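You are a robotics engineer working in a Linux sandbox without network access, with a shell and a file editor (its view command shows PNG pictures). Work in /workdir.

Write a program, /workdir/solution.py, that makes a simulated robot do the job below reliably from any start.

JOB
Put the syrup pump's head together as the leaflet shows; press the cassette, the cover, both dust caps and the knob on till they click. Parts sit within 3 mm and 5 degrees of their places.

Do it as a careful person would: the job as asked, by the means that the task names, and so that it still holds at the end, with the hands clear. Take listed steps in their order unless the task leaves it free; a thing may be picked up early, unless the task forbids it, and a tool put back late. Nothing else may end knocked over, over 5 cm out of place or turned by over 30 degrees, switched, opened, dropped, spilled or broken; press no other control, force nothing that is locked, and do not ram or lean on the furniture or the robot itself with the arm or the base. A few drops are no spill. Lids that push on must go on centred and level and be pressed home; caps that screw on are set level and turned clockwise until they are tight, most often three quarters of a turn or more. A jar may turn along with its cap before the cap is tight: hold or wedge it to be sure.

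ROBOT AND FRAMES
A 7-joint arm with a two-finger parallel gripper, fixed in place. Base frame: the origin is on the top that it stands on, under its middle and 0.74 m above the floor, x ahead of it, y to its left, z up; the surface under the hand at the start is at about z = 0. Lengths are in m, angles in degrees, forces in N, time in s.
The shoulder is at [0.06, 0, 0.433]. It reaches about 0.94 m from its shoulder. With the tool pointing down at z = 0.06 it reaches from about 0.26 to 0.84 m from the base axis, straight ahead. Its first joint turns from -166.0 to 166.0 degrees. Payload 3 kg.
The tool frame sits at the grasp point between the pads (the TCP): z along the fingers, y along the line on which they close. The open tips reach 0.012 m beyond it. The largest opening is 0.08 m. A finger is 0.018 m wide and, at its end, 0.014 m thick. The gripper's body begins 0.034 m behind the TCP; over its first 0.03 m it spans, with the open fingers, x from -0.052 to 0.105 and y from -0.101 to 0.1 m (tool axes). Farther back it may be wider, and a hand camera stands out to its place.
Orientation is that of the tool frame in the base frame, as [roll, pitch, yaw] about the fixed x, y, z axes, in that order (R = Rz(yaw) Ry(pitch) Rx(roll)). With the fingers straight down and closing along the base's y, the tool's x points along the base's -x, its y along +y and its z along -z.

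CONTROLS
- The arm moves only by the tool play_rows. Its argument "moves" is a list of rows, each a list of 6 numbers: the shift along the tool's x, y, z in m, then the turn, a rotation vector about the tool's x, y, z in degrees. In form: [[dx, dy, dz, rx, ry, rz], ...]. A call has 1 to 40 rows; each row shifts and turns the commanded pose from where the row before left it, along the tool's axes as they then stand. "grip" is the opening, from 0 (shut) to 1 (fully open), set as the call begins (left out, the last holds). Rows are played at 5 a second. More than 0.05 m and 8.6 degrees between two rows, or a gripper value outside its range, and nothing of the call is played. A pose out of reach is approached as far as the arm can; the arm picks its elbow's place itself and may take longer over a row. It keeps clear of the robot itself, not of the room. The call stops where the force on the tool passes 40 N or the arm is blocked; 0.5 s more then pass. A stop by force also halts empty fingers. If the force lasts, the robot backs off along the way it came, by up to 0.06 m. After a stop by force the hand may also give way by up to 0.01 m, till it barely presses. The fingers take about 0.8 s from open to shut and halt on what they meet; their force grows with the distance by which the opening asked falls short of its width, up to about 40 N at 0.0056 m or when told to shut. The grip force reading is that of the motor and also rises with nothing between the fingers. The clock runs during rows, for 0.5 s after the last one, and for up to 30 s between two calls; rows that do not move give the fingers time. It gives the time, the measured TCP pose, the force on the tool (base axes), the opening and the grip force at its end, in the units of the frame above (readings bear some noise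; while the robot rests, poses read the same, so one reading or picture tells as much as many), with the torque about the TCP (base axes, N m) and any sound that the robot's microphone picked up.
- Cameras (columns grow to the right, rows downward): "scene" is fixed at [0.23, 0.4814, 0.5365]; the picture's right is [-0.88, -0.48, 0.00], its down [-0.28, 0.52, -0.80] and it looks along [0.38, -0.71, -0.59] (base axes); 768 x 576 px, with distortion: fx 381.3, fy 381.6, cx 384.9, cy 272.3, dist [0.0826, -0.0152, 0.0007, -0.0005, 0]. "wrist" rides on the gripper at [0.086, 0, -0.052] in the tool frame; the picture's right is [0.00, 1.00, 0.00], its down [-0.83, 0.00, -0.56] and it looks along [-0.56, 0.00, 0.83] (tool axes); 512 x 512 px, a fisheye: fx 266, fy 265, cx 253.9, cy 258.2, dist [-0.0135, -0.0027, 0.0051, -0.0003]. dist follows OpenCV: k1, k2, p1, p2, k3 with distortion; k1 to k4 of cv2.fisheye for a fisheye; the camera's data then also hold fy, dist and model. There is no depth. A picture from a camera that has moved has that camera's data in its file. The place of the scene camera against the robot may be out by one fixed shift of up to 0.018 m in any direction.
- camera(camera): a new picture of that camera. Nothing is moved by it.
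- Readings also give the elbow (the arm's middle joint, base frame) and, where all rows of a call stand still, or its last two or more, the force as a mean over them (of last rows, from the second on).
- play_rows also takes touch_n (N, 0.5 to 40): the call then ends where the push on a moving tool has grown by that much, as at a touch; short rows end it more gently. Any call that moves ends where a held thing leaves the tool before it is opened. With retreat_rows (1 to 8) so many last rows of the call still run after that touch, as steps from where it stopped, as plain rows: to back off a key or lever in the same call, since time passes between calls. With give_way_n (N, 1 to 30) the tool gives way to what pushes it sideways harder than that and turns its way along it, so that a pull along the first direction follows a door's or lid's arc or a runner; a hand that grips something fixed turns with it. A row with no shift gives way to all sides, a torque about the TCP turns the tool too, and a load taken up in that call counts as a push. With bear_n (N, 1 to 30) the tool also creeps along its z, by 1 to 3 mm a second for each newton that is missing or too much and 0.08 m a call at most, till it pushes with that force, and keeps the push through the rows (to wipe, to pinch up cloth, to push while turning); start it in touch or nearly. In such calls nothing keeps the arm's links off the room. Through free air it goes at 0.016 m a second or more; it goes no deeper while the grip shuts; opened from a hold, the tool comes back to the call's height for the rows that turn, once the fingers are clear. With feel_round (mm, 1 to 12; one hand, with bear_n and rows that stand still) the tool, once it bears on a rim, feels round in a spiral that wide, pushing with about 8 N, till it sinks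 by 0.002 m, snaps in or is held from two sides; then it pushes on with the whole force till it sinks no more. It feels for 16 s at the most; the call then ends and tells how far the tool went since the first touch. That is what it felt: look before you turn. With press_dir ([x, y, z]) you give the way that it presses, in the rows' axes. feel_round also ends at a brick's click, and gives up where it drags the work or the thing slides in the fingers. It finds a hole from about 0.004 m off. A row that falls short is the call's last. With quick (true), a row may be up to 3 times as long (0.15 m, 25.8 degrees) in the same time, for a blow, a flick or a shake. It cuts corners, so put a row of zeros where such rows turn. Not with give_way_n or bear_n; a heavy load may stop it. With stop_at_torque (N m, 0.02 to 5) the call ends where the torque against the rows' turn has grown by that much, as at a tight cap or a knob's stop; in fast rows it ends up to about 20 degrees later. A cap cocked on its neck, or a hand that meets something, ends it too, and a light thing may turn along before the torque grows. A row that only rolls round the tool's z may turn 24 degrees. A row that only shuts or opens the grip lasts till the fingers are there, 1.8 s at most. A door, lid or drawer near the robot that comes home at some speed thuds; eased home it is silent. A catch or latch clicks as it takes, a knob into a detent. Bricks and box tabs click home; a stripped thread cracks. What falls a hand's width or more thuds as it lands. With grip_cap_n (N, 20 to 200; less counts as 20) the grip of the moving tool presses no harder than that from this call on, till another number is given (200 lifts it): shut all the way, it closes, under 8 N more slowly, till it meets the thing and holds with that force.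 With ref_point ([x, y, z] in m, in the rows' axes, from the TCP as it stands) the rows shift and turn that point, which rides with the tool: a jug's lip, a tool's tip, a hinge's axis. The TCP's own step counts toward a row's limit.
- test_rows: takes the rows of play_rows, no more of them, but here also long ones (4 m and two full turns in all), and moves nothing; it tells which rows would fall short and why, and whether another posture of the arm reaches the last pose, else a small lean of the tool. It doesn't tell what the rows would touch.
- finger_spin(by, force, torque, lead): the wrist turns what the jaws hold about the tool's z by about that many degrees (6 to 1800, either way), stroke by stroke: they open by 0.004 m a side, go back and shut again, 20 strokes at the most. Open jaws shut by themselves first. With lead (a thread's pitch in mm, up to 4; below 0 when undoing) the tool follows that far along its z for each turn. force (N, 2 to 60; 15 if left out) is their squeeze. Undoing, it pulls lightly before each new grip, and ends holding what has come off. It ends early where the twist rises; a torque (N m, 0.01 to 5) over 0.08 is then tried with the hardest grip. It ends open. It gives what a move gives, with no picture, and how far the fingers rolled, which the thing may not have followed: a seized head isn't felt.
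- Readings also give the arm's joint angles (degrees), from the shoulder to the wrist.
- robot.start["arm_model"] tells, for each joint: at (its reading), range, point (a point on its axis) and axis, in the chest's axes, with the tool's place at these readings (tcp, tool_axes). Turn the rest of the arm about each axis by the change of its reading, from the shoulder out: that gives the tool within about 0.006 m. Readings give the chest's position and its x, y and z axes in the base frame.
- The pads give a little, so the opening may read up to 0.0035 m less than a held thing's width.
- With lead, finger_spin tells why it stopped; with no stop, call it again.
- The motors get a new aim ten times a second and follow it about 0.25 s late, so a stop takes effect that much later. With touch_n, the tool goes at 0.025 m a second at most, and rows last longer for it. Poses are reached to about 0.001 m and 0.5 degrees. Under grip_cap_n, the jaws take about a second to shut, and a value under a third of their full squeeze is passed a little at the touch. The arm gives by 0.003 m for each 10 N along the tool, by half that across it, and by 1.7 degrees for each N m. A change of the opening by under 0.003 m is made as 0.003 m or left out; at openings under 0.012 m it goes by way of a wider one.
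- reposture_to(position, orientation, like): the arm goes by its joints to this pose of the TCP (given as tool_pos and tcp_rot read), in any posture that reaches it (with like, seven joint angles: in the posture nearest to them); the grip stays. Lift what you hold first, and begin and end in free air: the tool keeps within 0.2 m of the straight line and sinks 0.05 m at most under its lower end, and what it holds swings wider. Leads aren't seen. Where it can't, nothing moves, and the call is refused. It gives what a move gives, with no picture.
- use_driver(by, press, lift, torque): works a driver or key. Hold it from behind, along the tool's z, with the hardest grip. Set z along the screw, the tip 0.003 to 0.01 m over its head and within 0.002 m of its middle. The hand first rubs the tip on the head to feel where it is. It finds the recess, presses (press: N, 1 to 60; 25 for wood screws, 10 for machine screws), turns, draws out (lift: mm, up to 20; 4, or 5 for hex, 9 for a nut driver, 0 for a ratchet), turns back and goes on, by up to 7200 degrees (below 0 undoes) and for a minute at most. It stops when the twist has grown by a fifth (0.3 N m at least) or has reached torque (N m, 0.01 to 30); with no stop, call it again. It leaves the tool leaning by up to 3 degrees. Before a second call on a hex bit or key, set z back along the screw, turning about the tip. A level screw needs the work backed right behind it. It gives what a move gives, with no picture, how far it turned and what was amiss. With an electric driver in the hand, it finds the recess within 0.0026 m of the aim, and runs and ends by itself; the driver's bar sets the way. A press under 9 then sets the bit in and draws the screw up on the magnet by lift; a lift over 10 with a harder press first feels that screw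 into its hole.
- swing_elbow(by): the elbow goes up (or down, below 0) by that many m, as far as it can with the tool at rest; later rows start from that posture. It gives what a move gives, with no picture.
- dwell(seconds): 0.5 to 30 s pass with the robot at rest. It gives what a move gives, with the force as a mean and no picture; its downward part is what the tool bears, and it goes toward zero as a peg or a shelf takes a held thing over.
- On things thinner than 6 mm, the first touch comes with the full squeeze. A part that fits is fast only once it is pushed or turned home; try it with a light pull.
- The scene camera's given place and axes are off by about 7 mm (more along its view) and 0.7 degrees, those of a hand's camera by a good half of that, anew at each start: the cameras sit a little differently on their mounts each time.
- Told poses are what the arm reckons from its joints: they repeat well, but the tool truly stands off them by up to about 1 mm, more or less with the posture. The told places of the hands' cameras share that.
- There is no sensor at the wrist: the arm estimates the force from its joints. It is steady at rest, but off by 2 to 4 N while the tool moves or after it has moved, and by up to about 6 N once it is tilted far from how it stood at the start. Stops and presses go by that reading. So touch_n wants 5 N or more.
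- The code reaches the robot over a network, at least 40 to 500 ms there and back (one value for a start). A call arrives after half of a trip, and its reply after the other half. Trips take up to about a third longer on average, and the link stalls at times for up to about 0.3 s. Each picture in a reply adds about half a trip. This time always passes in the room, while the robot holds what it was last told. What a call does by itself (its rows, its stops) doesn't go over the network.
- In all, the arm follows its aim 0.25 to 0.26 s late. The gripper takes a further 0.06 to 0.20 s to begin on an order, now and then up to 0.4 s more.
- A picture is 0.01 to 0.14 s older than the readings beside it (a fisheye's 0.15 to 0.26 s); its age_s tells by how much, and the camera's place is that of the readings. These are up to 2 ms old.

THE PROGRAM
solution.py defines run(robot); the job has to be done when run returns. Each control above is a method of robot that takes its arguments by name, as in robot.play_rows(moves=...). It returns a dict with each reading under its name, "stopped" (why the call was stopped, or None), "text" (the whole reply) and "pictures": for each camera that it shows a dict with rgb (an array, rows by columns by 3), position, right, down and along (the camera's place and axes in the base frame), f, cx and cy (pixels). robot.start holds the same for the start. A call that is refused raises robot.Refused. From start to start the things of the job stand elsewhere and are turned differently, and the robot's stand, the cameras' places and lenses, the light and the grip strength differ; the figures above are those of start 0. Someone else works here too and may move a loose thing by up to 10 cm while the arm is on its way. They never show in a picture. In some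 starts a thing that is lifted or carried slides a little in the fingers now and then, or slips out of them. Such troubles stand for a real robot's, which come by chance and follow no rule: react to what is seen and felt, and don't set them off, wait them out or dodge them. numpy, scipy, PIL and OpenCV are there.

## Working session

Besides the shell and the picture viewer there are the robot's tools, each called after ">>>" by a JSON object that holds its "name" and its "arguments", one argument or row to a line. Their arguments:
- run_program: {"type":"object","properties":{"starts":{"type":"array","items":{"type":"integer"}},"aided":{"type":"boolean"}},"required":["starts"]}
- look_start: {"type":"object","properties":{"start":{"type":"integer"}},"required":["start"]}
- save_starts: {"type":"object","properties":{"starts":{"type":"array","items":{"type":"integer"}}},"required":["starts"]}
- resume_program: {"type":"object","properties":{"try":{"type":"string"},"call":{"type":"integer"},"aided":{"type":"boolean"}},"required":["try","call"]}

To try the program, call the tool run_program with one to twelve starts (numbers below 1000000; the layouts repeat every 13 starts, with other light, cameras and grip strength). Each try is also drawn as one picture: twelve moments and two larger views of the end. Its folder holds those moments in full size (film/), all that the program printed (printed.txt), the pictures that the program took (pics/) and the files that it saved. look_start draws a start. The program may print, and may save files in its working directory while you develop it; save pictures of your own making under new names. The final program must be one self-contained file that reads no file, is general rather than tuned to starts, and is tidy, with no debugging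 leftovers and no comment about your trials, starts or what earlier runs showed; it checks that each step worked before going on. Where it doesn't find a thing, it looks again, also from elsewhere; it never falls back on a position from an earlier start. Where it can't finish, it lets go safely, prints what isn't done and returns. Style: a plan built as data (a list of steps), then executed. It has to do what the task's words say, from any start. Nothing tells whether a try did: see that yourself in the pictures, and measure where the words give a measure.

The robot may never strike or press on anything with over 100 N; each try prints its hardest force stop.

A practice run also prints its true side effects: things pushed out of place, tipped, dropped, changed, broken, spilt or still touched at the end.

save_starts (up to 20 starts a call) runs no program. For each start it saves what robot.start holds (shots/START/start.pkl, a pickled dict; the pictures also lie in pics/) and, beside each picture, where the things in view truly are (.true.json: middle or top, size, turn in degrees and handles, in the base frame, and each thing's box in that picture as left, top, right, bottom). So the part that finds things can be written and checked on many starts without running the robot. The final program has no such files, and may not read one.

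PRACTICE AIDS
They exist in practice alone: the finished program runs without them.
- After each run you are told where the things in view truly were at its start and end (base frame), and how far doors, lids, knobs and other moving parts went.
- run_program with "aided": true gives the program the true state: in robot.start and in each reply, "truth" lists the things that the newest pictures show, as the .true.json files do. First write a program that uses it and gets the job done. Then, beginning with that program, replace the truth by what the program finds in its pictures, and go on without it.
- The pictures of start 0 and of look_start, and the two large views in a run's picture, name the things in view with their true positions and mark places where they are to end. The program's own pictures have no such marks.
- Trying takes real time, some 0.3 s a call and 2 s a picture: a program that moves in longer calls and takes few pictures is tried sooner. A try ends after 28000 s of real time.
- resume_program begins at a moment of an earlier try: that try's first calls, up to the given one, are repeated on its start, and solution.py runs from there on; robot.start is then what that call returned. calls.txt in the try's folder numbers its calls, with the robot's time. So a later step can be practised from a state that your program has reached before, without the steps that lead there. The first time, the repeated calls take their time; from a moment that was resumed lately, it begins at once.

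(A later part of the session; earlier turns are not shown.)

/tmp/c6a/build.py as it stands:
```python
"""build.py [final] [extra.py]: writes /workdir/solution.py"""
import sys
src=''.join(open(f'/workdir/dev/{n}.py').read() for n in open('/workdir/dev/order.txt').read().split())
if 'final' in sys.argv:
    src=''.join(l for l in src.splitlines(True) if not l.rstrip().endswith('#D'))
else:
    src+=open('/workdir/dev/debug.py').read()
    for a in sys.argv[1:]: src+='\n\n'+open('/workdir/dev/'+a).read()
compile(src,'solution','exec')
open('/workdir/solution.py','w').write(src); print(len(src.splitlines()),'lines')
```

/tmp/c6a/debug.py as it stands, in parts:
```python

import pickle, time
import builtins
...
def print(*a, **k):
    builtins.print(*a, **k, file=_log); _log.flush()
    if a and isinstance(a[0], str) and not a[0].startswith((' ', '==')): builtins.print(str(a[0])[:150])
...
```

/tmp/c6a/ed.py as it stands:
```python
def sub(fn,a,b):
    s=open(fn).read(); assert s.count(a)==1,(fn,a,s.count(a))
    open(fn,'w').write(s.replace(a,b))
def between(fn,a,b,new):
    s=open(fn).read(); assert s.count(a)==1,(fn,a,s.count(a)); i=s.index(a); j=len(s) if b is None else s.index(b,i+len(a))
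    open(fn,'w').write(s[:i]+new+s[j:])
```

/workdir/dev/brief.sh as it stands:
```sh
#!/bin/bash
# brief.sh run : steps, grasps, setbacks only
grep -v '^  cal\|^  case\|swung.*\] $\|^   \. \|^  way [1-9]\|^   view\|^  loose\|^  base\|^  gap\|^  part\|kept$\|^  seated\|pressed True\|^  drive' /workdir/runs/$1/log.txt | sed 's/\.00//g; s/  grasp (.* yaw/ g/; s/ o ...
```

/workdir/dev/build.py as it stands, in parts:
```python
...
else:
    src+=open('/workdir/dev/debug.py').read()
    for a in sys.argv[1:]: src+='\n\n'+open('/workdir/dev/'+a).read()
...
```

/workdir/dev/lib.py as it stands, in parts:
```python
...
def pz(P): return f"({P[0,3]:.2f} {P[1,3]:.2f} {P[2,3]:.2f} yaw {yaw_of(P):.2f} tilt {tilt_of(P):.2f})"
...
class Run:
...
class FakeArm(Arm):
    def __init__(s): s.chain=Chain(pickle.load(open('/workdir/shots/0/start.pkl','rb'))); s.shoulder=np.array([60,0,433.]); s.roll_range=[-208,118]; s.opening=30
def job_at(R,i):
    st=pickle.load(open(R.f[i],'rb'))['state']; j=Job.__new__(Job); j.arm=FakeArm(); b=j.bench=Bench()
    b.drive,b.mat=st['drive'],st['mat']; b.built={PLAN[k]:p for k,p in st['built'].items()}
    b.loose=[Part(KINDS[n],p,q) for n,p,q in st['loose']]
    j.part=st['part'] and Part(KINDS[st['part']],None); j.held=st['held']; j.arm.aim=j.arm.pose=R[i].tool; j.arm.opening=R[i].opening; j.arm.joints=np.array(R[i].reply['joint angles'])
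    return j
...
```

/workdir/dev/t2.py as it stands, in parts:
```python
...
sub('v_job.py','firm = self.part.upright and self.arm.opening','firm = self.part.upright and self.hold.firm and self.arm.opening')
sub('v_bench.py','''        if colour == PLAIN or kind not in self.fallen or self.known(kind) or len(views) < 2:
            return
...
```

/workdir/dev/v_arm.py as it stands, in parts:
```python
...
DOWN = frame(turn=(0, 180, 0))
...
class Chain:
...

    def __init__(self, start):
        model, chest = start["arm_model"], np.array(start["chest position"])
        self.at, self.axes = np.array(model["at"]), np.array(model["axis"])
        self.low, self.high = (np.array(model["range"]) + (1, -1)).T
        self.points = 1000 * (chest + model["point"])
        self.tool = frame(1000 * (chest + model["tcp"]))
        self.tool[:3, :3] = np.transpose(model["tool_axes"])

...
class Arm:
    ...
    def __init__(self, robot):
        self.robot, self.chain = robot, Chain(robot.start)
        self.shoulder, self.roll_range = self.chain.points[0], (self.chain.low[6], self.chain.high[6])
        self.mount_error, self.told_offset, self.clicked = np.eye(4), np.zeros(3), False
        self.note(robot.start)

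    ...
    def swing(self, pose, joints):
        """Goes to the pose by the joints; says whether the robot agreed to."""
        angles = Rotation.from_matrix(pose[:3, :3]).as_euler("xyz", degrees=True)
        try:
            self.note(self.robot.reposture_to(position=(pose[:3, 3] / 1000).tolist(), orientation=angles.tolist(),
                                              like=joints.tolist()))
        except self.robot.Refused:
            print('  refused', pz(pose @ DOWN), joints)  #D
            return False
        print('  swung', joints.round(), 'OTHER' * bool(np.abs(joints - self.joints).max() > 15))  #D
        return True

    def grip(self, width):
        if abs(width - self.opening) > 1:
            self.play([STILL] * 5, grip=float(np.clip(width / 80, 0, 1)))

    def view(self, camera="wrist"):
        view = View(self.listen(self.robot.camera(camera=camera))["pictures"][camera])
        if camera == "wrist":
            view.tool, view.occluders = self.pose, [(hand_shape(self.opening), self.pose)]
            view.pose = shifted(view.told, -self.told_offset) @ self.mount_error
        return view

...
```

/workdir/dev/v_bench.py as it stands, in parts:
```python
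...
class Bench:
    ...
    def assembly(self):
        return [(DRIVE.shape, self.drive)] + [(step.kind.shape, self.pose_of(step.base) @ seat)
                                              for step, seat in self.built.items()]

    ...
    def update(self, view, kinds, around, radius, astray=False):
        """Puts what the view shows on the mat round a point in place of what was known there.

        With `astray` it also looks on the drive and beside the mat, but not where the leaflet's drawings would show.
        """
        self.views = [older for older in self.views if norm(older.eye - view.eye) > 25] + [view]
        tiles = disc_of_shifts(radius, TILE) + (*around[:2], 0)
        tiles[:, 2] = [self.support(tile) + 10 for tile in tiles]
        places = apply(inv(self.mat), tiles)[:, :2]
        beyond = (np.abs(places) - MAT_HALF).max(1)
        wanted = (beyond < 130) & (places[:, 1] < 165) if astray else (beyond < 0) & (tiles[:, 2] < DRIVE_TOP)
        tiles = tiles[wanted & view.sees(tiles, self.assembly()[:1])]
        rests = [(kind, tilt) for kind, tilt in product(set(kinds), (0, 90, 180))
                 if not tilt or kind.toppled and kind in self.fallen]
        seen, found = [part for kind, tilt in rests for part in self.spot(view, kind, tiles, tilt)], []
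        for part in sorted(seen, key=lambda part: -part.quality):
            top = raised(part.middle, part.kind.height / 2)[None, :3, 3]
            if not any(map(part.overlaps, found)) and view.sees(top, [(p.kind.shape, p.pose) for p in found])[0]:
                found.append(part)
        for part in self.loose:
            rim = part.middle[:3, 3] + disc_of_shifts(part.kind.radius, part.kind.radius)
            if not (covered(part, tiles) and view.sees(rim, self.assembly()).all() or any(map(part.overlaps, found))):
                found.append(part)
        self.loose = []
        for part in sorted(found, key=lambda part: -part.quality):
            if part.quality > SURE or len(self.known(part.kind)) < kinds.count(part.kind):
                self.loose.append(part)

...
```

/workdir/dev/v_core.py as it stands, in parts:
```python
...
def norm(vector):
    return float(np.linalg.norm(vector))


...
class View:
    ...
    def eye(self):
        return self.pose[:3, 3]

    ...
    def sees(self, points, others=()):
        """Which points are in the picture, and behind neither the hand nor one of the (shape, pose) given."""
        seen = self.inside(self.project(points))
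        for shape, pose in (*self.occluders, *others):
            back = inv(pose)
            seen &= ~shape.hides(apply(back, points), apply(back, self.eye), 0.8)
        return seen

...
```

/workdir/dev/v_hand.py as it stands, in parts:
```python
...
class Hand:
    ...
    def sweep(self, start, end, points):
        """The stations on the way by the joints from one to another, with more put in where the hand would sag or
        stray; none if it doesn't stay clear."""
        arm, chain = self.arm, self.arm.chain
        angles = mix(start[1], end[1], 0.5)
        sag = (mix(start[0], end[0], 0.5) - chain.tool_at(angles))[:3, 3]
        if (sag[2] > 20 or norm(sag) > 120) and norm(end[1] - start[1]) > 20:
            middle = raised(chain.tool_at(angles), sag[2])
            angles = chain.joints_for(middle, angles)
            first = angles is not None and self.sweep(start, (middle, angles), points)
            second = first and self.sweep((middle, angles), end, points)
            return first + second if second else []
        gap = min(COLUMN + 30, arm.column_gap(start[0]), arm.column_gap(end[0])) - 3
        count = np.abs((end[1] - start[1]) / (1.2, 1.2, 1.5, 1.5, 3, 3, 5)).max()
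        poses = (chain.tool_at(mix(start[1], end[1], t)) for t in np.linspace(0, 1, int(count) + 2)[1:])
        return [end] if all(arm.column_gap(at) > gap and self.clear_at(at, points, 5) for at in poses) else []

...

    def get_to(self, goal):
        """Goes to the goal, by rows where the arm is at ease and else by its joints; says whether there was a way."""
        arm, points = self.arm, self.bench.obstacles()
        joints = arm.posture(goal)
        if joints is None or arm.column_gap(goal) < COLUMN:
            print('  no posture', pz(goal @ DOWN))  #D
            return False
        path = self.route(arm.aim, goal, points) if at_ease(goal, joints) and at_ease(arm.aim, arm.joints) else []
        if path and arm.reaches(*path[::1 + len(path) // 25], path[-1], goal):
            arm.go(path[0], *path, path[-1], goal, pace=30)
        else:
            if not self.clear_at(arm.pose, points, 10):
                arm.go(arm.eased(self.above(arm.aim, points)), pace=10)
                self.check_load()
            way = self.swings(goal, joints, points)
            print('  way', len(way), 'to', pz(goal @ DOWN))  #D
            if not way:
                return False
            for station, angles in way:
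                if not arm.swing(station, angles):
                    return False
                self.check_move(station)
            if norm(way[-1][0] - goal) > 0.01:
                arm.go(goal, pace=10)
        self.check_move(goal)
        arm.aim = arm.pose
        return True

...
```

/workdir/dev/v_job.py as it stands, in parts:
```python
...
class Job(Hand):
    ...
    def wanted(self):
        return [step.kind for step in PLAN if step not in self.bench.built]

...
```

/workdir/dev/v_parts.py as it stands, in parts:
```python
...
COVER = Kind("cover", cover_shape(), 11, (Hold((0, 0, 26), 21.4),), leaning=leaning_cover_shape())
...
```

```bash
cd /workdir/dev; cat > t.py <<'E'
from ed import *
sub('v_bench.py','''            if not any(map(part.overlaps, found)) and view.sees(top, [(p.kind.shape, p.pose) for p in found])[0]:
''','''            solids = self.assembly() + [(other.kind.shape, other.pose) for other in found]
            if not any(map(part.overlaps, found)) and view.sees(top, solids)[0]:
''')
E
python3 t.py; cat > t.py <<'E'
from lib import *
R=Run('/workdir/runs/036_start126')
j=job_at(R,81); b=j.bench; b.loose=[]; b.fallen={COVER}
b.update(R[81],j.wanted(),np.array([255,-270,10.]),200,True); print([(p.kind.name,pz(p.pose),p.quality) for p in b.loose])
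E
python3 t.py; for r in 036_start128 036_start129 036_start118; do ./brief.sh $r; done; python3 build.py
```

```text
[('knob', '(368.41 -290.44 10.07 yaw 135.04 tilt 0.00)', 1.8595329704791657), ('red cap', '(272.97 -194.73 9.91 yaw 135.04 tilt 0.00)', 1.6523364989801614), ('yellow cap', '(311.88 -233.68 9.93 yaw 135.04 tilt 0.00)', 1.525322958047927)]

== finding the parts:
== rotor:  g 0 tilt 0);
== first roller:  g -135 tilt 0);
== second roller:  g -90 tilt 15); DROP roller f 0.11 at [576.  23.  89.]; second roller;
== second roller:  g 0 tilt 0);
== third roller:  g 75 tilt 20);
== fourth roller:  g 135 tilt 0);
== star plate over the pins:  g 0 tilt 0); DROP star plate f 0.28 at [683. -74.  37.]; star plate over the pins: the star plate slipped out of the fingers;
== star plate over the pins:  g -0 tilt 0);
== cassette:  g -180 tilt 5);   swung [ -7.  25.  -2. 172.   1.  -6. -11.] OTHER; DROP cassette f 0.64 at [ 423. -120.  141.]; cassette;
== cassette:  g -0 tilt 0);
== cover:  g 15 tilt 20); DROP cover f 0.35 at [317.   4. 107.]; cover;
== cover:  g 150 tilt 0);
== red cap:  g 15 tilt 5); DROP red cap f 0.08 at [322.  48.  69.]; red cap;
== red cap:   swung [  11.   29.   -0.  172.    0.   -9. -170.] OTHER;   mouth 1.19 [ 16.88  -2.19 -68.31];  g 0 tilt 0);
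== yellow cap:  g 135 tilt 0); DROP yellow cap f 0.62 at [428.  -1. 140.]; yellow cap;
== yellow cap: yellow cap;
== yellow cap:   mouth 1.28 [ -5.47  -5.3  -85.77];  g 135 tilt 0); yellow cap;
== yellow cap:   mouth 0.9 [109.96  -0.71 -70.88];  g 180 tilt 110);   mouth 0.97 [ 94.64   0.72 -70.28];  g -179.91 tilt 65);   mouth 1.07 [ -3.39  -8.07 -86.52];  g 105 tilt 0);
== knob:  g 105 tilt 0); DROP knob f 0.36 at [428.  24. 114.]; knob;
== knob:   mouth 1.22 [  -1.17   -9.14 -153.66];  g 90 tilt 20);   no posture (410.30 -40.95 115.89 yaw 1.66 tilt 20.20); knob;
== knob:   mouth 1.01 [ -0.55   9.36 -88.43];  g -105 tilt 0);

== finding the parts:
== rotor:  g 0 tilt 0);
== first roller:  g -90 tilt 15);
== second roller:  g 0 tilt 0); DROP roller f 0.15 at [595. -36.  89.]; second roller;
== second roller:  g -0 tilt 15);
== third roller:  g 15 tilt 0);
== fourth roller:  g 135 tilt 0);
== star plate over the pins:  g -90 tilt 0);
== cassette:  g -180 tilt 10); DROP cassette f 0.56 at [ 375. -164.  144.]; cassette;
== cassette:   askew [502. -65.  73.] 2 1 0.66 0.78 (475.48 -18.45 20.86 yaw -179.10 tilt 88.38);   askew [284.  15.  28.] 2 38 0.56 0.16 (304.58 46.24 -34.12 yaw 0.84 tilt 19.52);   askew [284.  15.  28.] 4 60 0.55 0.15 (285.99 47.94 -38.88 yaw 4.89 tilt 29.81);   askew [ 177. -258.   34.] 4 17 0.57 0.45 (154.70 -263.65 -41.02 yaw -150.11 tilt 59.91);   askew [502. -65.  73.] 3 1 0.54 0.2 (449.48 -96.06 38.71 yaw 90.33 tilt 93.98);   askew [325. -97.  94.] 3 50 1.02 0.83 (337.39 -157.12 53.72 yaw -161.77 tilt 46.08);  g -180 tilt 40);   refused (353.10 -136.10 227.70 yaw 13.56 tilt 8.35) [-30.82 -12.75   5.59 171.74 -19.99  17.95 -20.01];   refused (353.10 -136.10 227.70 yaw 13.56 tilt 8.35) [-30.82 -12.75   5.59 171.74 -19.99  17.95 -20.01];   refused (353.10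 -136.10 227.70 yaw 13.56 tilt 8.35) [-30.82 -12.75   5.59 171.74 -19.99  17.95 -20.01];   refused (353.10 -136.10 227.70 yaw 13.56 tilt 8.35) [-30.82 -12.75   5.59 171.74 -19.99  17.95 -20.01];   refused (353.10 -136.10 227.70 yaw 13.56 tilt 8.35) [-30.82 -12.75   5.59 171.74 -19.99  17.95 -20.01];   refused (353.10 -136.10 227.70 yaw 13.56 tilt 8.35) [-30.82 -12.75   5.59 171.74 -19.99  17.95 -20.01];   refused (353.10 -136.10 227.70 yaw 13.56 tilt 8.35) [-30.82 -12.75   5.59 171.74 -19.99  17.95 -20.01];   refused (353.10 -136.10 227.70 yaw 13.56 tilt 8.35) [-30.82 -12.75   5.59 171.74 -19.99  17.95 -20.01];   refused (353.10 -136.10 227.70 yaw 13.56 tilt 8.35) [-30.82 -12.75   5.59 171.74 -19.99  17.95 -20.01];   refused (353.10 -136.10 227.70 yaw 13.56 tilt 8.35) [-30.82 -12.75   5.59 171.74 -19.99  17.95 -20.01];   refused (353.10 -136.10 227.70 yaw 13.56 tilt 8.35) [-30.82 -12.75   5.59 171.74 -19.99  17.95 -20.01];   refused (353.10 -136.10 227.70 yaw 13.56 tilt 8.35) [-30.82 -12.75   5.59 171.74 -19.99  17.95 -20.01];   refused (353.10 -136.10 227.70 yaw 13.56 tilt 8.35) [-30.82 -12.75   5.59 171.74 -19.99  17.95 -20.01];   refused (353.10 -136.10 227.70 yaw 13.56 tilt 8.35) [-30.82 -12.75   5.59 171.74 -19.99  17.95 -20.01];   refused (353.10 -136.10 227.70 yaw 13.56 tilt 8.35) [-30.82 -12.75   5.59 171.74 -19.99  17.95 -20.01];   refused (353.10 -136.10 227.70 yaw 13.56 tilt 8.35) [-30.82 -12.75   5.59 171.74 -19.99  17.95 -20.01];   refused (353.10 -136.10 227.70 yaw 13.56 tilt 8.35) [-30.82 -12.75   5.59 171.74 -19.99  17.95 -20.01];   refused (353.10 -136.10 227.70 yaw 13.56 tilt 8.35) [-30.82 -12.75   5.59 171.74 -19.99  17.95 -20.01];   refused (353.10 -136.10 227.70 yaw 13.56 tilt 8.35) [-30.82 -12.75   5.59 171.74 -19.99  17.95 -20.01];   refused (353.10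 -136.10 227.70 yaw 13.56 tilt 8.35) [-30.82 -12.75   5.59 171.74 -19.99  17.95 -20.01];   refused (353.10 -136.10 227.70 yaw 13.56 tilt 8.35) [-30.82 -12.75   5.59 171.74 -19.99  17.95 -20.01];   refused (353.10 -136.10 227.70 yaw 13.56 tilt 8.35) [-30.82 -12.75   5.59 171.74 -19.99  17.95 -20.01];   refused (353.10 -136.10 227.70 yaw 13.56 tilt 8.35) [-30.82 -12.75   5.59 171.74 -19.99  17.95 -20.01];   refused (353.10 -136.10 227.70 yaw 13.56 tilt 8.35) [-30.82 -12.75   5.59 171.74 -19.99  17.95 -20.01];   refused (359.43 -139.04 232.70 yaw 13.43 tilt 9.47) [-33.05 -13.19   7.82 171.73 -19.96  16.25 -19.84];   refused (353.10 -136.10 227.70 yaw 13.56 tilt 8.35) [-30.82 -12.75   5.59 171.74 -19.99  17.95 -20.01];   refused (353.10 -136.10 227.70 yaw 13.56 tilt 8.35) [-30.82 -12.75   5.59 171.74 -19.99  17.95 -20.01];   refused (353.10 -136.10 227.70 yaw 13.56 tilt 8.35) [-30.82 -12.75   5.59 171.74 -19.99  17.95 -20.01];   refused (353.10 -136.10 227.70 yaw 13.56 tilt 8.35) [-30.82 -12.75   5.59 171.74 -19.99  17.95 -20.01];   refused (353.10 -136.10 227.70 yaw 13.56 tilt 8.35) [-30.82 -12.75   5.59 171.74 -19.99  17.95 -20.01];   refused (353.10 -136.10 227.70 yaw 13.56 tilt 8.35) [-30.82 -12.75   5.59 171.74 -19.99  17.95 -20.01];   refused (353.10 -136.10 227.70 yaw 13.56 tilt 8.35) [-30.82 -12.75   5.59 171.74 -19.99  17.95 -20.01];   refused (353.10 -136.10 227.70 yaw 13.56 tilt 8.35) [-30.82 -12.75   5.59 171.74 -19.99  17.95 -20.01];   refused (353.10 -136.10 227.70 yaw 13.56 tilt 8.35) [-30.82 -12.75   5.59 171.74 -19.99  17.95 -20.01];   refused (353.10 -136.10 227.70 yaw 13.56 tilt 8.35) [-30.82 -12.75   5.59 171.74 -19.99  17.95 -20.01];   refused (353.10 -136.10 227.70 yaw 13.56 tilt 8.35) [-30.82 -12.75   5.59 171.74 -19.99  17.95 -20.01];   refused (353.10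 -136.10 227.70 yaw 13.56 tilt 8.35) [-30.82 -12.75   5.59 171.74 -19.99  17.95 -20.01];   refused (353.10 -136.10 227.70 yaw 13.56 tilt 8.35) [-30.82 -12.75   5.59 171.74 -19.99  17.95 -20.01];   refused (353.10 -136.10 227.70 yaw 13.56 tilt 8.35) [-30.82 -12.75   5.59 171.74 -19.99  17.95 -20.01];   refused (353.10 -136.10 227.70 yaw 13.56 tilt 8.35) [-30.82 -12.75   5.59 171.74 -19.99  17.95 -20.01];   refused (353.10 -136.10 227.70 yaw 13.56 tilt 8.35) [-30.82 -12.75   5.59 171.74 -19.99  17.95 -20.01];   refused (353.10 -136.10 227.70 yaw 13.56 tilt 8.35) [-30.82 -12.75   5.59 171.74 -19.99  17.95 -20.01];   refused (353.10 -136.10 227.70 yaw 13.56 tilt 8.35) [-30.82 -12.75   5.59 171.74 -19.99  17.95 -20.01];   refused (353.10 -136.10 227.70 yaw 13.56 tilt 8.35) [-30.82 -12.75   5.59 171.74 -19.99  17.95 -20.01];   refused (353.10 -136.10 227.70 yaw 13.56 tilt 8.35) [-30.82 -12.75   5.59 171.74 -19.99  17.95 -20.01];   refused (353.10 -136.10 227.70 yaw 13.56 tilt 8.35) [-30.82 -12.75   5.59 171.74 -19.99  17.95 -20.01];   refused (353.10 -136.10 227.70 yaw 13.56 tilt 8.35) [-30.82 -12.75   5.59 171.74 -19.99  17.95 -20.01];   refused (353.10 -136.10 227.70 yaw 13.56 tilt 8.35) [-30.82 -12.75   5.59 171.74 -19.99  17.95 -20.01];   refused (353.10 -136.10 227.70 yaw 13.56 tilt 8.35) [-30.82 -12.75   5.59 171.74 -19.99  17.95 -20.01];   refused (353.10 -136.10 227.70 yaw 13.56 tilt 8.35) [-30.82 -12.75   5.59 171.74 -19.99  17.95 -20.01];   refused (353.10 -136.10 227.70 yaw 13.56 tilt 8.35) [-30.82 -12.75   5.59 171.74 -19.99  17.95 -20.01];   refused (353.10 -136.10 227.70 yaw 13.56 tilt 8.35) [-30.82 -12.75   5.59 171.74 -19.99  17.95 -20.01];   refused (353.10 -136.10 227.70 yaw 13.56 tilt 8.35) [-30.82 -12.75   5.59 171.74 -19.99  17.95 -20.01];   refused (353.10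 -136.10 227.70 yaw 13.56 tilt 8.35) [-30.82 -12.75   5.59 171.74 -19.99  17.95 -20.01];   refused (353.10 -136.10 227.70 yaw 13.56 tilt 8.35) [-30.82 -12.75   5.59 171.74 -19.99  17.95 -20.01];   refused (353.10 -136.10 227.70 yaw 13.56 tilt 8.35) [-30.82 -12.75   5.59 171.74 -19.99  17.95 -20.01];   refused (353.10 -136.10 227.70 yaw 13.56 tilt 8.35) [-30.82 -12.75   5.59 171.74 -19.99  17.95 -20.01];   refused (353.10 -136.10 227.70 yaw 13.56 tilt 8.35) [-30.82 -12.75   5.59 171.74 -19.99  17.95 -20.01];   refused (353.10 -136.10 227.70 yaw 13.56 tilt 8.35) [-30.82 -12.75   5.59 171.74 -19.99  17.95 -20.01];   refused (353.10 -136.10 227.70 yaw 13.56 tilt 8.35) [-30.82 -12.75   5.59 171.74 -19.99  17.95 -20.01];   refused (353.10 -136.10 227.70 yaw 13.56 tilt 8.35) [-30.82 -12.75   5.59 171.74 -19.99  17.95 -20.01];   refused (353.10 -136.10 227.70 yaw 13.56 tilt 8.35) [-30.82 -12.75   5.59 171.74 -19.99  17.95 -20.01];   refused (353.10 -136.10 227.70 yaw 13.56 tilt 8.35) [-30.82 -12.75   5.59 171.74 -19.99  17.95 -20.01];   refused (353.10 -136.10 227.70 yaw 13.56 tilt 8.35) [-30.82 -12.75   5.59 171.74 -19.99  17.95 -20.01];   refused (353.10 -136.10 227.70 yaw 13.56 tilt 8.35) [-30.82 -12.75   5.59 171.74 -19.99  17.95 -20.01];   refused (353.10 -136.10 227.70 yaw 13.56 tilt 8.35) [-30.82 -12.75   5.59 171.74 -19.99  17.95 -20.01];   refused (353.10 -136.10 227.70 yaw 13.56 tilt 8.35) [-30.82 -12.75   5.59 171.74 -19.99  17.95 -20.01];   refused (353.10 -136.10 227.70 yaw 13.56 tilt 8.35) [-30.82 -12.75   5.59 171.74 -19.99  17.95 -20.01];   refused (353.10 -136.10 227.70 yaw 13.56 tilt 8.35) [-30.82 -12.75   5.59 171.74 -19.99  17.95 -20.01];   refused (353.10 -136.10 227.70 yaw 13.56 tilt 8.35) [-30.82 -12.75   5.59 171.74 -19.99  17.95 -20.01];   refused (353.10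 -136.10 227.70 yaw 13.56 tilt 8.35) [-30.82 -12.75   5.59 171.74 -19.99  17.95 -20.01];   refused (353.10 -136.10 227.70 yaw 13.56 tilt 8.35) [-30.82 -12.75   5.59 171.74 -19.99  17.95 -20.01];   refused (353.10 -136.10 227.70 yaw 13.56 tilt 8.35) [-30.82 -12.75   5.59 171.74 -19.99  17.95 -20.01];   refused (353.10 -136.10 227.70 yaw 13.56 tilt 8.35) [-30.82 -12.75   5.59 171.74 -19.99  17.95 -20.01];   refused (353.10 -136.10 227.70 yaw 13.56 tilt 8.35) [-30.82 -12.75   5.59 171.74 -19.99  17.95 -20.01];   refused (353.10 -136.10 227.70 yaw 13.56 tilt 8.35) [-30.82 -12.75   5.59 171.74 -19.99  17.95 -20.01];   refused (353.10 -136.10 227.70 yaw 13.56 tilt 8.35) [-30.82 -12.75   5.59 171.74 -19.99  17.95 -20.01];   refused (353.10 -136.10 227.70 yaw 13.56 tilt 8.35) [-30.82 -12.75   5.59 171.74 -19.99  17.95 -20.01];   refused (353.10 -136.10 227.70 yaw 13.56 tilt 8.35) [-30.82 -12.75   5.59 171.74 -19.99  17.95 -20.01];   refused (353.10 -136.10 227.70 yaw 13.56 tilt 8.35) [-30.82 -12.75   5.59 171.74 -19.99  17.95 -20.01];   refused (353.10 -136.10 227.70 yaw 13.56 tilt 8.35) [-30.82 -12.75   5.59 171.74 -19.99  17.95 -20.01];   refused (353.10 -136.10 227.70 yaw 13.56 tilt 8.35) [-30.82 -12.75   5.59 171.74 -19.99  17.95 -20.01];   refused (353.10 -136.10 227.70 yaw 13.56 tilt 8.35) [-30.82 -12.75   5.59 171.74 -19.99  17.95 -20.01];   refused (353.10 -136.10 227.70 yaw 13.56 tilt 8.35) [-30.82 -12.75   5.59 171.74 -19.99  17.95 -20.01];   refused (353.10 -136.10 227.70 yaw 13.56 tilt 8.35) [-30.82 -12.75   5.59 171.74 -19.99  17.95 -20.01];   refused (353.10 -136.10 227.70 yaw 13.56 tilt 8.35) [-30.82 -12.75   5.59 171.74 -19.99  17.95 -20.01];   refused (353.10 -136.10 227.70 yaw 13.56 tilt 8.35) [-30.82 -12.75   5.59 171.74 -19.99  17.95 -20.01];   refused (353.10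 -136.10 227.70 yaw 13.56 tilt 8.35) [-30.82 -12.75   5.59 171.74 -19.99  17.95 -20.01];   refused (353.10 -136.10 227.70 yaw 13.56 tilt 8.35) [-30.82 -12.75   5.59 171.74 -19.99  17.95 -20.01];   refused (353.10 -136.10 227.70 yaw 13.56 tilt 8.35) [-30.82 -12.75   5.59 171.74 -19.99  17.95 -20.01]; cassette;
== cassette:   refused (359.75 -138.34 337.70 yaw 13.11 tilt 13.19) [-28.94 -37.72   7.91 171.85  -5.23  35.1  -31.32];   refused (359.75 -138.34 337.70 yaw 13.11 tilt 13.19) [-28.94 -37.72   7.91 171.85  -5.23  35.1  -31.32];   refused (359.75 -138.34 337.70 yaw 13.11 tilt 13.19) [-28.94 -37.72   7.91 171.85  -5.23  35.1  -31.32];   refused (359.75 -138.34 337.70 yaw 13.11 tilt 13.19) [-28.94 -37.72   7.91 171.85  -5.23  35.1  -31.32];   refused (359.75 -138.34 337.70 yaw 13.11 tilt 13.19) [-28.94 -37.72   7.91 171.85  -5.23  35.1  -31.32];   refused (359.75 -138.34 337.70 yaw 13.11 tilt 13.19) [-28.94 -37.72   7.91 171.85  -5.23  35.1  -31.32];   refused (359.75 -138.34 337.70 yaw 13.11 tilt 13.19) [-28.94 -37.72   7.91 171.85  -5.23  35.1  -31.32];   refused (359.75 -138.34 337.70 yaw 13.11 tilt 13.19) [-28.94 -37.72   7.91 171.85  -5.23  35.1  -31.32];   refused (359.75 -138.34 337.70 yaw 13.11 tilt 13.19) [-28.94 -37.72   7.91 171.85  -5.23  35.1  -31.32];   refused (359.75 -138.34 337.70 yaw 13.11 tilt 13.19) [-28.94 -37.72   7.91 171.85  -5.23  35.1  -31.32];   refused (353.60 -135.50 337.70 yaw 13.17 tilt 12.38) [-28.4  -38.95   7.5  172.25  -5.16  36.96 -31.47];   refused (359.75 -138.34 337.70 yaw 13.11 tilt 13.19) [-28.94 -37.72   7.91 171.85  -5.23  35.1  -31.32];   refused (359.75 -138.34 337.70 yaw 13.11 tilt 13.19) [-28.94 -37.72   7.91 171.85  -5.23  35.1  -31.32];   refused (359.75 -138.34 337.70 yaw 13.11 tilt 13.19) [-28.94 -37.72   7.91 171.85  -5.23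  35.1  -31.32];   refused (359.75 -138.34 337.70 yaw 13.11 tilt 13.19) [-28.94 -37.72   7.91 171.85  -5.23  35.1  -31.32];   refused (359.75 -138.34 337.70 yaw 13.11 tilt 13.19) [-28.94 -37.72   7.91 171.85  -5.23  35.1  -31.32];   refused (359.75 -138.34 337.70 yaw 13.11 tilt 13.19) [-28.94 -37.72   7.91 171.85  -5.23  35.1  -31.32];   refused (359.75 -138.34 337.70 yaw 13.11 tilt 13.19) [-28.94 -37.72   7.91 171.85  -5.23  35.1  -31.32];   refused (359.75 -138.34 337.70 yaw 13.11 tilt 13.19) [-28.94 -37.72   7.91 171.85  -5.23  35.1  -31.32];   refused (359.75 -138.34 337.70 yaw 13.11 tilt 13.19) [-28.94 -37.72   7.91 171.85  -5.23  35.1  -31.32];   refused (359.75 -138.34 337.70 yaw 13.11 tilt 13.19) [-28.94 -37.72   7.91 171.85  -5.23  35.1  -31.32];   refused (359.75 -138.34 337.70 yaw 13.11 tilt 13.19) [-28.94 -37.72   7.91 171.85  -5.23  35.1  -31.32];   refused (359.75 -138.34 337.70 yaw 13.11 tilt 13.19) [-28.94 -37.72   7.91 171.85  -5.23  35.1  -31.32];   refused (359.75 -138.34 337.70 yaw 13.11 tilt 13.19) [-28.94 -37.72   7.91 171.85  -5.23  35.1  -31.32];   refused (359.75 -138.34 337.70 yaw 13.11 tilt 13.19) [-28.94 -37.72   7.91 171.85  -5.23  35.1  -31.32];   refused (359.75 -138.34 337.70 yaw 13.11 tilt 13.19) [-28.94 -37.72   7.91 171.85  -5.23  35.1  -31.32];   refused (359.75 -138.34 337.70 yaw 13.11 tilt 13.19) [-28.94 -37.72   7.91 171.85  -5.23  35.1  -31.32];   refused (359.75 -138.34 337.70 yaw 13.11 tilt 13.19) [-28.94 -37.72   7.91 171.85  -5.23  35.1  -31.32];   refused (359.75 -138.34 337.70 yaw 13.11 tilt 13.19) [-28.94 -37.72   7.91 171.85  -5.23  35.1  -31.32];   refused (359.75 -138.34 337.70 yaw 13.11 tilt 13.19) [-28.94 -37.72   7.91 171.85  -5.23  35.1  -31.32];   refused (359.75 -138.34 337.70 yaw 13.11 tilt 13.19) [-28.94 -37.72   7.91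 171.85  -5.23  35.1  -31.32];   refused (359.75 -138.34 337.70 yaw 13.11 tilt 13.19) [-28.94 -37.72   7.91 171.85  -5.23  35.1  -31.32];   refused (359.75 -138.34 337.70 yaw 13.11 tilt 13.19) [-28.94 -37.72   7.91 171.85  -5.23  35.1  -31.32];   refused (359.75 -138.34 337.70 yaw 13.11 tilt 13.19) [-28.94 -37.72   7.91 171.85  -5.23  35.1  -31.32];   refused (359.75 -138.34 337.70 yaw 13.11 tilt 13.19) [-28.94 -37.72   7.91 171.85  -5.23  35.1  -31.32];   refused (359.75 -138.34 337.70 yaw 13.11 tilt 13.19) [-28.94 -37.72   7.91 171.85  -5.23  35.1  -31.32];   refused (359.75 -138.34 337.70 yaw 13.11 tilt 13.19) [-28.94 -37.72   7.91 171.85  -5.23  35.1  -31.32];   refused (359.75 -138.34 337.70 yaw 13.11 tilt 13.19) [-28.94 -37.72   7.91 171.85  -5.23  35.1  -31.32];   refused (359.75 -138.34 337.70 yaw 13.11 tilt 13.19) [-28.94 -37.72   7.91 171.85  -5.23  35.1  -31.32];   refused (359.75 -138.34 337.70 yaw 13.11 tilt 13.19) [-28.94 -37.72   7.91 171.85  -5.23  35.1  -31.32];   refused (359.75 -138.34 337.70 yaw 13.11 tilt 13.19) [-28.94 -37.72   7.91 171.85  -5.23  35.1  -31.32];   refused (359.75 -138.34 337.70 yaw 13.11 tilt 13.19) [-28.94 -37.72   7.91 171.85  -5.23  35.1  -31.32];   refused (359.75 -138.34 337.70 yaw 13.11 tilt 13.19) [-28.94 -37.72   7.91 171.85  -5.23  35.1  -31.32];   refused (359.75 -138.34 337.70 yaw 13.11 tilt 13.19) [-28.94 -37.72   7.91 171.85  -5.23  35.1  -31.32];   refused (359.75 -138.34 337.70 yaw 13.11 tilt 13.19) [-28.94 -37.72   7.91 171.85  -5.23  35.1  -31.32];   refused (359.75 -138.34 337.70 yaw 13.11 tilt 13.19) [-28.94 -37.72   7.91 171.85  -5.23  35.1  -31.32];   refused (359.75 -138.34 337.70 yaw 13.11 tilt 13.19) [-28.94 -37.72   7.91 171.85  -5.23  35.1  -31.32];   refused (359.75 -138.34 337.70 yaw 13.11 tilt 13.19) [-28.94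 -37.72   7.91 171.85  -5.23  35.1  -31.32];   refused (359.75 -138.34 337.70 yaw 13.11 tilt 13.19) [-28.94 -37.72   7.91 171.85  -5.23  35.1  -31.32];   refused (359.75 -138.34 337.70 yaw 13.11 tilt 13.19) [-28.94 -37.72   7.91 171.85  -5.23  35.1  -31.32];   refused (359.75 -138.34 337.70 yaw 13.11 tilt 13.19) [-28.94 -37.72   7.91 171.85  -5.23  35.1  -31.32];   refused (359.75 -138.34 337.70 yaw 13.11 tilt 13.19) [-28.94 -37.72   7.91 171.85  -5.23  35.1  -31.32];   refused (359.75 -138.34 337.70 yaw 13.11 tilt 13.19) [-28.94 -37.72   7.91 171.85  -5.23  35.1  -31.32];   refused (359.75 -138.34 337.70 yaw 13.11 tilt 13.19) [-28.94 -37.72   7.91 171.85  -5.23  35.1  -31.32]; cassette;
== cassette:   askew [245.  18. 136.] 2 248 1.15 0.8 (242.19 -2.97 29.71 yaw -135 tilt 7.86);   askew [239.  60.  64.] 2 592 1.12 0.8 (242.19 -2.98 29.71 yaw -135 tilt 7.85);   askew [ 177. -255.   37.] 2 7 0.57 0.5 (113.44 -233.06 -22.98 yaw 114.91 tilt 43.24);  g -180 tilt 5);  g -0 tilt 0);
== cover:  g 15 tilt 25); DROP cover f 0.65 at [376. -85. 153.]; cover;
== cover:   askew [ 481. -113.   82.] 2 34 0.61 0.21 (468.71 -133.11 79.95 yaw -169.80 tilt 91.38);   askew [ 478. -134.  109.] 2 47 0.88 0.15 (486.92 -145.49 84.08 yaw 155.24 tilt 29.49);   askew [ 454. -128.  118.] 2 43 0.71 0.38 (427.35 -124.78 116.13 yaw 57.93 tilt 80.33);   askew [ 439. -116.  136.] 2 1 0.62 0.31 (424.30 -120.56 129.51 yaw 144.44 tilt 81.60);   askew [385. -82.  91.] 2 454 1.13 0.96 (380.80 -87.33 79.61 yaw 53.68 tilt 13.25);   askew [379. -79. 118.] 2 64 1.14 1.03 (379.83 -87.82 78.19 yaw 157.93 tilt 11.73); cover;
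== cover:  g -180 tilt 10);  g 90 tilt 0);
== red cap:  g 0 tilt 5); DROP red cap f 0.41 at [372. -29. 123.]; red cap;
== red cap:   mouth 1.24 [ -0.29  18.55 -93.44];  g -90 tilt 30);
== yellow cap:  g 135 tilt 0); DROP yellow cap f 0.41 at [378. -28. 103.]; yellow cap;
== yellow cap:   mouth 1.07 [  -0.14  -18.11 -138.27];  g 90 tilt 25);
== knob:  g 105 tilt 0); DROP knob f 0.50 at [399. -38. 119.]; knob;
== knob: knob;
== knob:   mouth 1.11 [  -9.65  -16.21 -115.84];  g 120 tilt 0);

== finding the parts:
== rotor:  g -0 tilt 0);
== first roller:  g -135 tilt 0);
== second roller:  g -90 tilt 15);
== third roller:  g 15 tilt 0);
== fourth roller:  g 135 tilt 0);
== star plate over the pins:  g 0 tilt 0); DROP star plate f 0.52 at [609. -83. 139.]; star plate over the pins: the star plate slipped out of the fingers;
== star plate over the pins:  g -0 tilt 20);  g 0 tilt 0);
== cassette:   swung [-18.  16.   0. 171.  -0.  -8. -18.] OTHER;  g -180 tilt 10); DROP cassette f 0.32 at [ 336. -105.  137.]; cassette;
== cassette:   askew [338. -23.  94.] 2 54 1.1 0.9 (351.22 -85.66 53.45 yaw -161.42 tilt 45.70);   askew [299.  58.  28.] 2 34 0.59 0.07 (317.56 91.68 -34.25 yaw 3.53 tilt 20.66);  g -180 tilt 40);   refused (368 -64.50 225.90 yaw 14.76 tilt 10.19) [ -4.24 -12.92  -8.89 170.62 -31.17  23.7    1.12];   refused (368 -64.50 225.90 yaw 14.76 tilt 10.19) [ -4.24 -12.92  -8.89 170.62 -31.17  23.7    1.12];   refused (368 -64.50 225.90 yaw 14.76 tilt 10.19) [ -4.24 -12.92  -8.89 170.62 -31.17  23.7    1.12];   refused (368 -64.50 225.90 yaw 14.76 tilt 10.19) [ -4.24 -12.92  -8.89 170.62 -31.17  23.7    1.12];   refused (368 -64.50 225.90 yaw 14.76 tilt 10.19) [ -4.24 -12.92  -8.89 170.62 -31.17  23.7    1.12];   refused (368 -64.50 225.90 yaw 14.76 tilt 10.19) [ -4.24 -12.92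  -8.89 170.62 -31.17  23.7    1.12];   refused (368 -64.50 225.90 yaw 14.76 tilt 10.19) [ -4.24 -12.92  -8.89 170.62 -31.17  23.7    1.12];   refused (368 -64.50 225.90 yaw 14.76 tilt 10.19) [ -4.24 -12.92  -8.89 170.62 -31.17  23.7    1.12];   refused (368 -64.50 225.90 yaw 14.76 tilt 10.19) [ -4.24 -12.92  -8.89 170.62 -31.17  23.7    1.12];   refused (368 -64.50 225.90 yaw 14.76 tilt 10.19) [ -4.24 -12.92  -8.89 170.62 -31.17  23.7    1.12];   refused (368 -64.50 225.90 yaw 14.76 tilt 10.19) [ -4.24 -12.92  -8.89 170.62 -31.17  23.7    1.12];   refused (368 -64.50 225.90 yaw 14.76 tilt 10.19) [ -4.24 -12.92  -8.89 170.62 -31.17  23.7    1.12];   refused (368 -64.50 225.90 yaw 14.76 tilt 10.19) [ -4.24 -12.92  -8.89 170.62 -31.17  23.7    1.12];   refused (368 -64.50 225.90 yaw 14.76 tilt 10.19) [ -4.24 -12.92  -8.89 170.62 -31.17  23.7    1.12];   refused (368 -64.50 225.90 yaw 14.76 tilt 10.19) [ -4.24 -12.92  -8.89 170.62 -31.17  23.7    1.12];   refused (368 -64.50 225.90 yaw 14.76 tilt 10.19) [ -4.24 -12.92  -8.89 170.62 -31.17  23.7    1.12];   refused (368 -64.50 225.90 yaw 14.76 tilt 10.19) [ -4.24 -12.92  -8.89 170.62 -31.17  23.7    1.12];   refused (368 -64.50 225.90 yaw 14.76 tilt 10.19) [ -4.24 -12.92  -8.89 170.62 -31.17  23.7    1.12];   refused (368 -64.50 225.90 yaw 14.76 tilt 10.19) [ -4.24 -12.92  -8.89 170.62 -31.17  23.7    1.12];   refused (368 -64.50 225.90 yaw 14.76 tilt 10.19) [ -4.24 -12.92  -8.89 170.62 -31.17  23.7    1.12];   refused (368 -64.50 225.90 yaw 14.76 tilt 10.19) [ -4.24 -12.92  -8.89 170.62 -31.17  23.7    1.12];   refused (368 -64.50 225.90 yaw 14.76 tilt 10.19) [ -4.24 -12.92  -8.89 170.62 -31.17  23.7    1.12];   refused (368 -64.50 225.90 yaw 14.76 tilt 10.19) [ -4.24 -12.92  -8.89 170.62 -31.17  23.7    1.12];   refused (368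 -64.50 225.90 yaw 14.76 tilt 10.19) [ -4.24 -12.92  -8.89 170.62 -31.17  23.7    1.12]; cassette;
== cassette:   askew [299.  82.  70.] 3 59 1.19 0.93 (309.47 32.24 21.12 yaw -133.29 tilt 12.31);  g -180 tilt 20);  g -0 tilt 0);
== cover:  g 15 tilt 25); DROP cover f 0.03 at [214.  53.  27.]; cover;
== cover:  g 15 tilt 20);
== red cap:  g 15 tilt 5); DROP red cap f 0.66 at [442.  -7. 124.]; red cap;
== red cap:   mouth 1.11 [ -4.75   9.09 -85.98];  g -120.25 tilt 32); red cap;
== red cap:   mouth 1.11 [ -4.6    9.91 -86.15];  g 90 tilt 0);
== yellow cap:  g 135 tilt 0); DROP yellow cap f 0.29 at [380.  28.  99.]; yellow cap;
== yellow cap:   mouth 1.03 [  -0.98  -10.06 -130.66];  g 90 tilt 20);
== knob:  g 105 tilt 0); DROP knob f 0.60 at [408.  -2. 110.]; knob;
== knob: knob;
== knob: knob;
== knob: knob;
== knob: knob;
== knob: knob;
== knob: knob;
== knob: knob; Stopped: gave up after 8 tries. Not done: knob;
1894 lines
```

```bash
cd /workdir/dev; sed -i 's#/workdir/runs/$1/log.txt | sed#/workdir/runs/$1/log.txt | grep -v "^  askew\\|^  mouth" | sed "s/^  refused.*/ refused/" | uniq | sed#' brief.sh; cat brief.sh; grep -v '^   view\|^  loose\|^  askew' ../runs/036_start129/log.txt | sed -n '/DROP cassette/,/== cover/p' | sed 's/^  way \([0-9]\).*/way/; s/^  refused.*/refused/; s/^  no posture.*/nopost/' | grep -v '^way$' | uniq -c | cut -c1-190 | sed -n '14,64p'
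```

```text
#!/bin/bash
# brief.sh run : steps, grasps, setbacks only
grep -v '^  cal\|^  case\|swung.*\] $\|^   \. \|^  way [1-9]\|^   view\|^  loose\|^  base\|^  gap\|^  part\|kept$\|^  seated\|pressed True\|^  drive' /workdir/runs/$1/log.txt | grep -v "^  askew\|^  mouth" | sed "s/^  refused.*/ refused/" | uniq | sed 's/\.00//g; s/  grasp (.* yaw/ g/; s/ onto.*//' | cut -c1-${2:-110} | awk '/^==/{printf "\n%s:", $0; next} {printf " %s;", $0}'; echo
      1   swung [ -9.   7.  -0. 157.  -0.  15.  81.] 
      1    . t461.1 p[ 645.8 -135.9  180.5] e[-0.  -0.8  0.5] r[-0.3  0.  -0.3] F[0.8 0.  1. ] o6.0 J[-11, 31, -2, 116, 2, 33, 77]
      1    . t468.5 p[ 245.8 -132.8  179.6] e[0. 0. 0.] r[0. 0. 0.] F[ 0.9 -1.1  0.7] o6.0 J[-34, -6, -1, 172, 0, 36, 55]
      1   swung [-35.  -6.   0. 172.  -0.  36.  55.] 
      1    . t477.9 p[446.5 -63.7 179.6] e[0. 0. 0.] r[0. 0. 0.] F[ 0.1 -0.2 -0.2] o6.0 J[-9, 8, 0, 157, -1, 16, 82]
      1   swung [ -9.   7.  -0. 157.  -0.  15.  81.] 
      1    . t486.4 p[ 554.9 -214.1  179.4] e[-0.3  0.4 -0.6] r[ 0.2 -0.   0.3] F[0.  0.1 0.6] o6.0 J[-20, 24, -3, 129, 3, 27, 64]
      1    . t492.8 p[ 314.8 -213.   179.9] e[0. 0. 0.] r[0. 0. 0.] F[ 1.2 -0.3  1.3] o6.0 J[-37, 1, -3, 168, 1, 11, 50]
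      1   swung [-40.   1.  -0. 168.  -0.  11.  51.] 
      1    . t502.7 p[737.  -75.4 179.9] e[0. 0. 0.] r[0. 0. 0.] F[ 0.4 -1.   0.7] o6.0 J[-7, 42, 1, 95, -1, 43, 85]
      1   swung [-6. 42.  0. 96.  0. 43. 84.] 
      1    . t510.1 p[336.6 -53.1 180.4] e[0. 0. 0.] r[0. 0. 0.] F[ 1.1 -1.3  0.8] o6.0 J[-10, -4, -2, 172, -1, 19, 80]
      1   swung [-11.  -4.   0. 172.  -0.  19.  80.] 
      1    . t518.3 p[557.  -54.  180.4] e[0. 0. 0.] r[0. 0. 0.] F[-0.4 -0.8  1.1] o6.0 J[-6, 19, 0, 137, 0, 24, 84]
      1   swung [ -6.  19.   0. 137.   0.  24.  84.] 
      1    . t537.9 p[ 387.2 -141.1  160. ] e[0. 0. 0.] r[0. 0. 0.] F[ 2.   0.1 -0.3] o6.0 J[-24, 8, 1, 163, -1, 8, -36]
      1   swung [-23.   8.  -0. 163.  -0.   9. -37.] 
      1    . t538.9 p[ 388.  -140.6  119.8] e[0. 0. 0.] r[0. 0. 0.] F[ 0.9 -0.1  0.8] o6.0 J[-24, 18, 0, 160, -2, 2, -35]
      1   swung [-23.  18.  -0. 161.  -0.   2. -37.] 
      1    . t543.9 p[ 387.8 -140.7  119.9] e[-0.2 -0.1  0.1] r[-0.1 -0.   0. ] F[0.9 0.2 1.2] o26.9 J[-24, 18, 0, 160, -2, 2, -35]
      1   grasp (-61.00 0.00 32.00 yaw -180.00 tilt 40.00)
      1    . t546.1 p[ 351.8 -133.1  146.5] e[0. 0. 0.] r[0. 0. 0.] F[0.1 0.4 0. ] o26.9 J[10, 14, -24, 172, 15, -13, -41]
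      1   swung [  8.  14. -21. 172.  20. -13. -45.] 
      1    . t547.3 p[ 350.3 -133.2  140.8] e[-0.7 -0.2 -0.2] r[-0.4  0.1  0.3] F[ 0.6 -0.1  1.7] o26.9 J[7, 17, -21, 172, 13, -18, -39]
      1   part (336.94 -156.94 53.75 yaw -161.80 tilt 46.08) -> (337.08 -156.93 53.91 yaw -161.79 tilt 46.38) [0.1 0.1] [0.85, 0.94, 0.93]
      1    . t550.5 p[ 354.4 -137.3  117.3] e[ 0.5  0.3 -0.6] r[ 0.4  0.2 -0.2] F[0.6 0.3 1.4] o26.9 J[-2, 23, -13, 170, 11, -22, -38]
      1    . t552.3 p[ 354.2 -137.5  117.2] e[ 0.3  0.1 -0.7] r[ 0.2 -0.  -0.2] F[ 1.7 -0.4  2.2] o17.7 J[-2, 23, -13, 170, 11, -23, -37]
      1    . t553.9 p[ 352.8 -136.   127.5] e[-0.3  0.4 -0.2] r[ 0.2 -0.  -0.2] F[-0.7 -0.2 -0.8] o17.7 J[0, 20, -15, 171, 12, -21, -38]
      1    . t555.1 p[ 353.1 -136.1  137.7] e[-0.   0.3  0. ] r[ 0.2 -0.  -0.2] F[-0.6  0.5 -0.4] o17.7 J[2, 18, -16, 172, 14, -19, -40]
     90 refused
      1 cassette onto the posts: there is no room to set the cassette down
      1 == cassette onto the posts
      1    . t724.1 p[ 353.6 -135.5  167.7] e[0.5 0.6 0. ] r[-0.  0. -0.] F[ 0.3  0.8 -1.1] o17.7 J[18, 10, -28, 173, 29, -12, -51]
     54 refused
      1    . t828.9 p[343.   -1.7 144.7] e[0. 0. 0.] r[0. 0. 0.] F[ 0.  -1.4 -1.1] o17.7 J[32, 7, -29, 167, -2, 20, -25]
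      1   swung [ 31.   7. -28. 167.  -2.  20. -25.] 
      1    . t830.2 p[289.5  41.2 120.8] e[0. 0. 0.] r[0. 0. 0.] F[-0.8  0.1 -1.3] o17.7 J[39, 18, -17, 158, -15, 43, -10]
      1   swung [ 40.  18. -19. 158. -15.  43. -10.] 
      1    . t831.3 p[290.2  40.8  81.2] e[0. 0. 0.] r[0. 0. 0.] F[-1.1  0.2  0.3] o17.7 J[40, 27, -17, 156, -12, 36, -11]
      1   swung [ 40.  27. -18. 156. -11.  36. -12.] 
      1    . t832.9 p[289.5  41.4  57.6] e[-0.4  0.4  1.1] r[-0.1  0.3 -0. ] F[-0.9  0.7  3.5] o17.7 J[39, 32, -15, 154, -11, 33, -11]
      1    . t834.2 p[289.9  41.9  55.8] e[ 0.4  0.5 13.7] r[-0.1 -0.1  0.1] F[-2.5  1.   0.5] o17.7 J[39, 33, -15, 153, -11, 33, -11] stopped in row 4: the force on the tool changed by as m
      1    . t836.0 p[290.2  40.9  55.4] e[ 0.3 -1.  -0.4] r[ 0.  0. -0.] F[-2.7  0.8  1.1] o23.7 J[39, 33, -15, 153, -11, 33, -11]
      1    . t838.1 p[289.5  40.7  89.6] e[-0.4 -1.2 -1.2] r[ 0.1 -0.1 -0. ] F[-1.4  1.2 -0.9] o23.7 J[40, 25, -17, 156, -13, 38, -11]
      1    . t840.0 p[295.2  48.4 115.3] e[0. 0. 0.] r[0. 0. 0.] F[-1.1  0.5 -0.4] o23.7 J[11, 12, 0, 172, 0, 9, -34]
      1   swung [ 12.  12.  -0. 172.  -0.   9. -34.] 
      1 cassette onto the posts: the cassette is not where it was
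      1 == cassette onto the posts
      1    . t844.0 p[295.2  48.5 115.3] e[0.  0.1 0. ] r[ 0.2 -0.3 -0.1] F[-0.9  0.5 -0.4] o30.6 J[11, 12, 0, 172, 0, 9, -34]
      1    . t845.8 p[295.6  48.5 145.4] e[0.4 0.  0.1] r[ 0.1 -0.3  0. ] F[-0.5  0.5 -0.6] o30.6 J[11, 3, 1, 172, 0, 22, -34]
      1    . t849.4 p[ 645.7 -135.1  179.9] e[0. 0. 0.] r[0. 0. 0.] F[0.7 0.6 0.5] o30.6 J[-11, 31, -2, 116, 2, 34, 76]
```

```bash
cd /workdir/dev; cat > t.py <<'E'
from ed import *
sub('v_arm.py','''        self.mount_error, self.told_offset, self.clicked = np.eye(4), np.zeros(3), False
''','''        self.mount_error, self.told_offset, self.clicked, self.refusals = np.eye(4), np.zeros(3), False, []
''')
sub('v_arm.py','''        except self.robot.Refused:
            print('  refused', pz(pose @ DOWN), joints)  #D
            return False
''','''        except self.robot.Refused:
            print('  refused', pz(pose @ DOWN), joints, str(sys.exc_info()[1])[:200])  #D
            self.refusals.append(np.r_[self.joints, joints])
            return False
''')
sub('v_arm.py','''    def grip(self, width):''','''    def was_refused(self, start, end):
        """Whether the robot has refused to go between much the same joint angles."""
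        return any(norm(np.r_[start, end] - refusal) < 12 for refusal in self.refusals)

    def grip(self, width):''')
sub('v_hand.py','''        arm, chain = self.arm, self.arm.chain
''','''        arm, chain = self.arm, self.arm.chain
        if arm.was_refused(start[1], end[1]):
            return []
''')
sub('v_hand.py','def get_to(self, goal):','def get_to(self, goal, detours=3):')
sub('v_hand.py','''                if not arm.swing(station, angles):
                    return False
''','''                if not arm.swing(station, angles):
                    return detours > 0 and self.get_to(goal, detours - 1)
''')
sub('debug.py','import pickle, time','import pickle, time, sys')
E
python3 t.py; python3 build.py x_drop.py; sed -i 's/^def __init__//' lib.py; sed -i 's/s.opening=30$/s.opening=30; s.refusals=[]/' lib.py; grep -h refused ../runs/0{2,3}*/log.txt | wc -l; grep -c refused ../runs/0{2,3}*/log.txt | grep -v ':0'
```

```text
1938 lines
198
../runs/020_start112/log.txt:8
../runs/022_start112/log.txt:18
../runs/026_start114/log.txt:1
../runs/027_start115/log.txt:3
../runs/036_start118/log.txt:24
../runs/036_start129/log.txt:144
```

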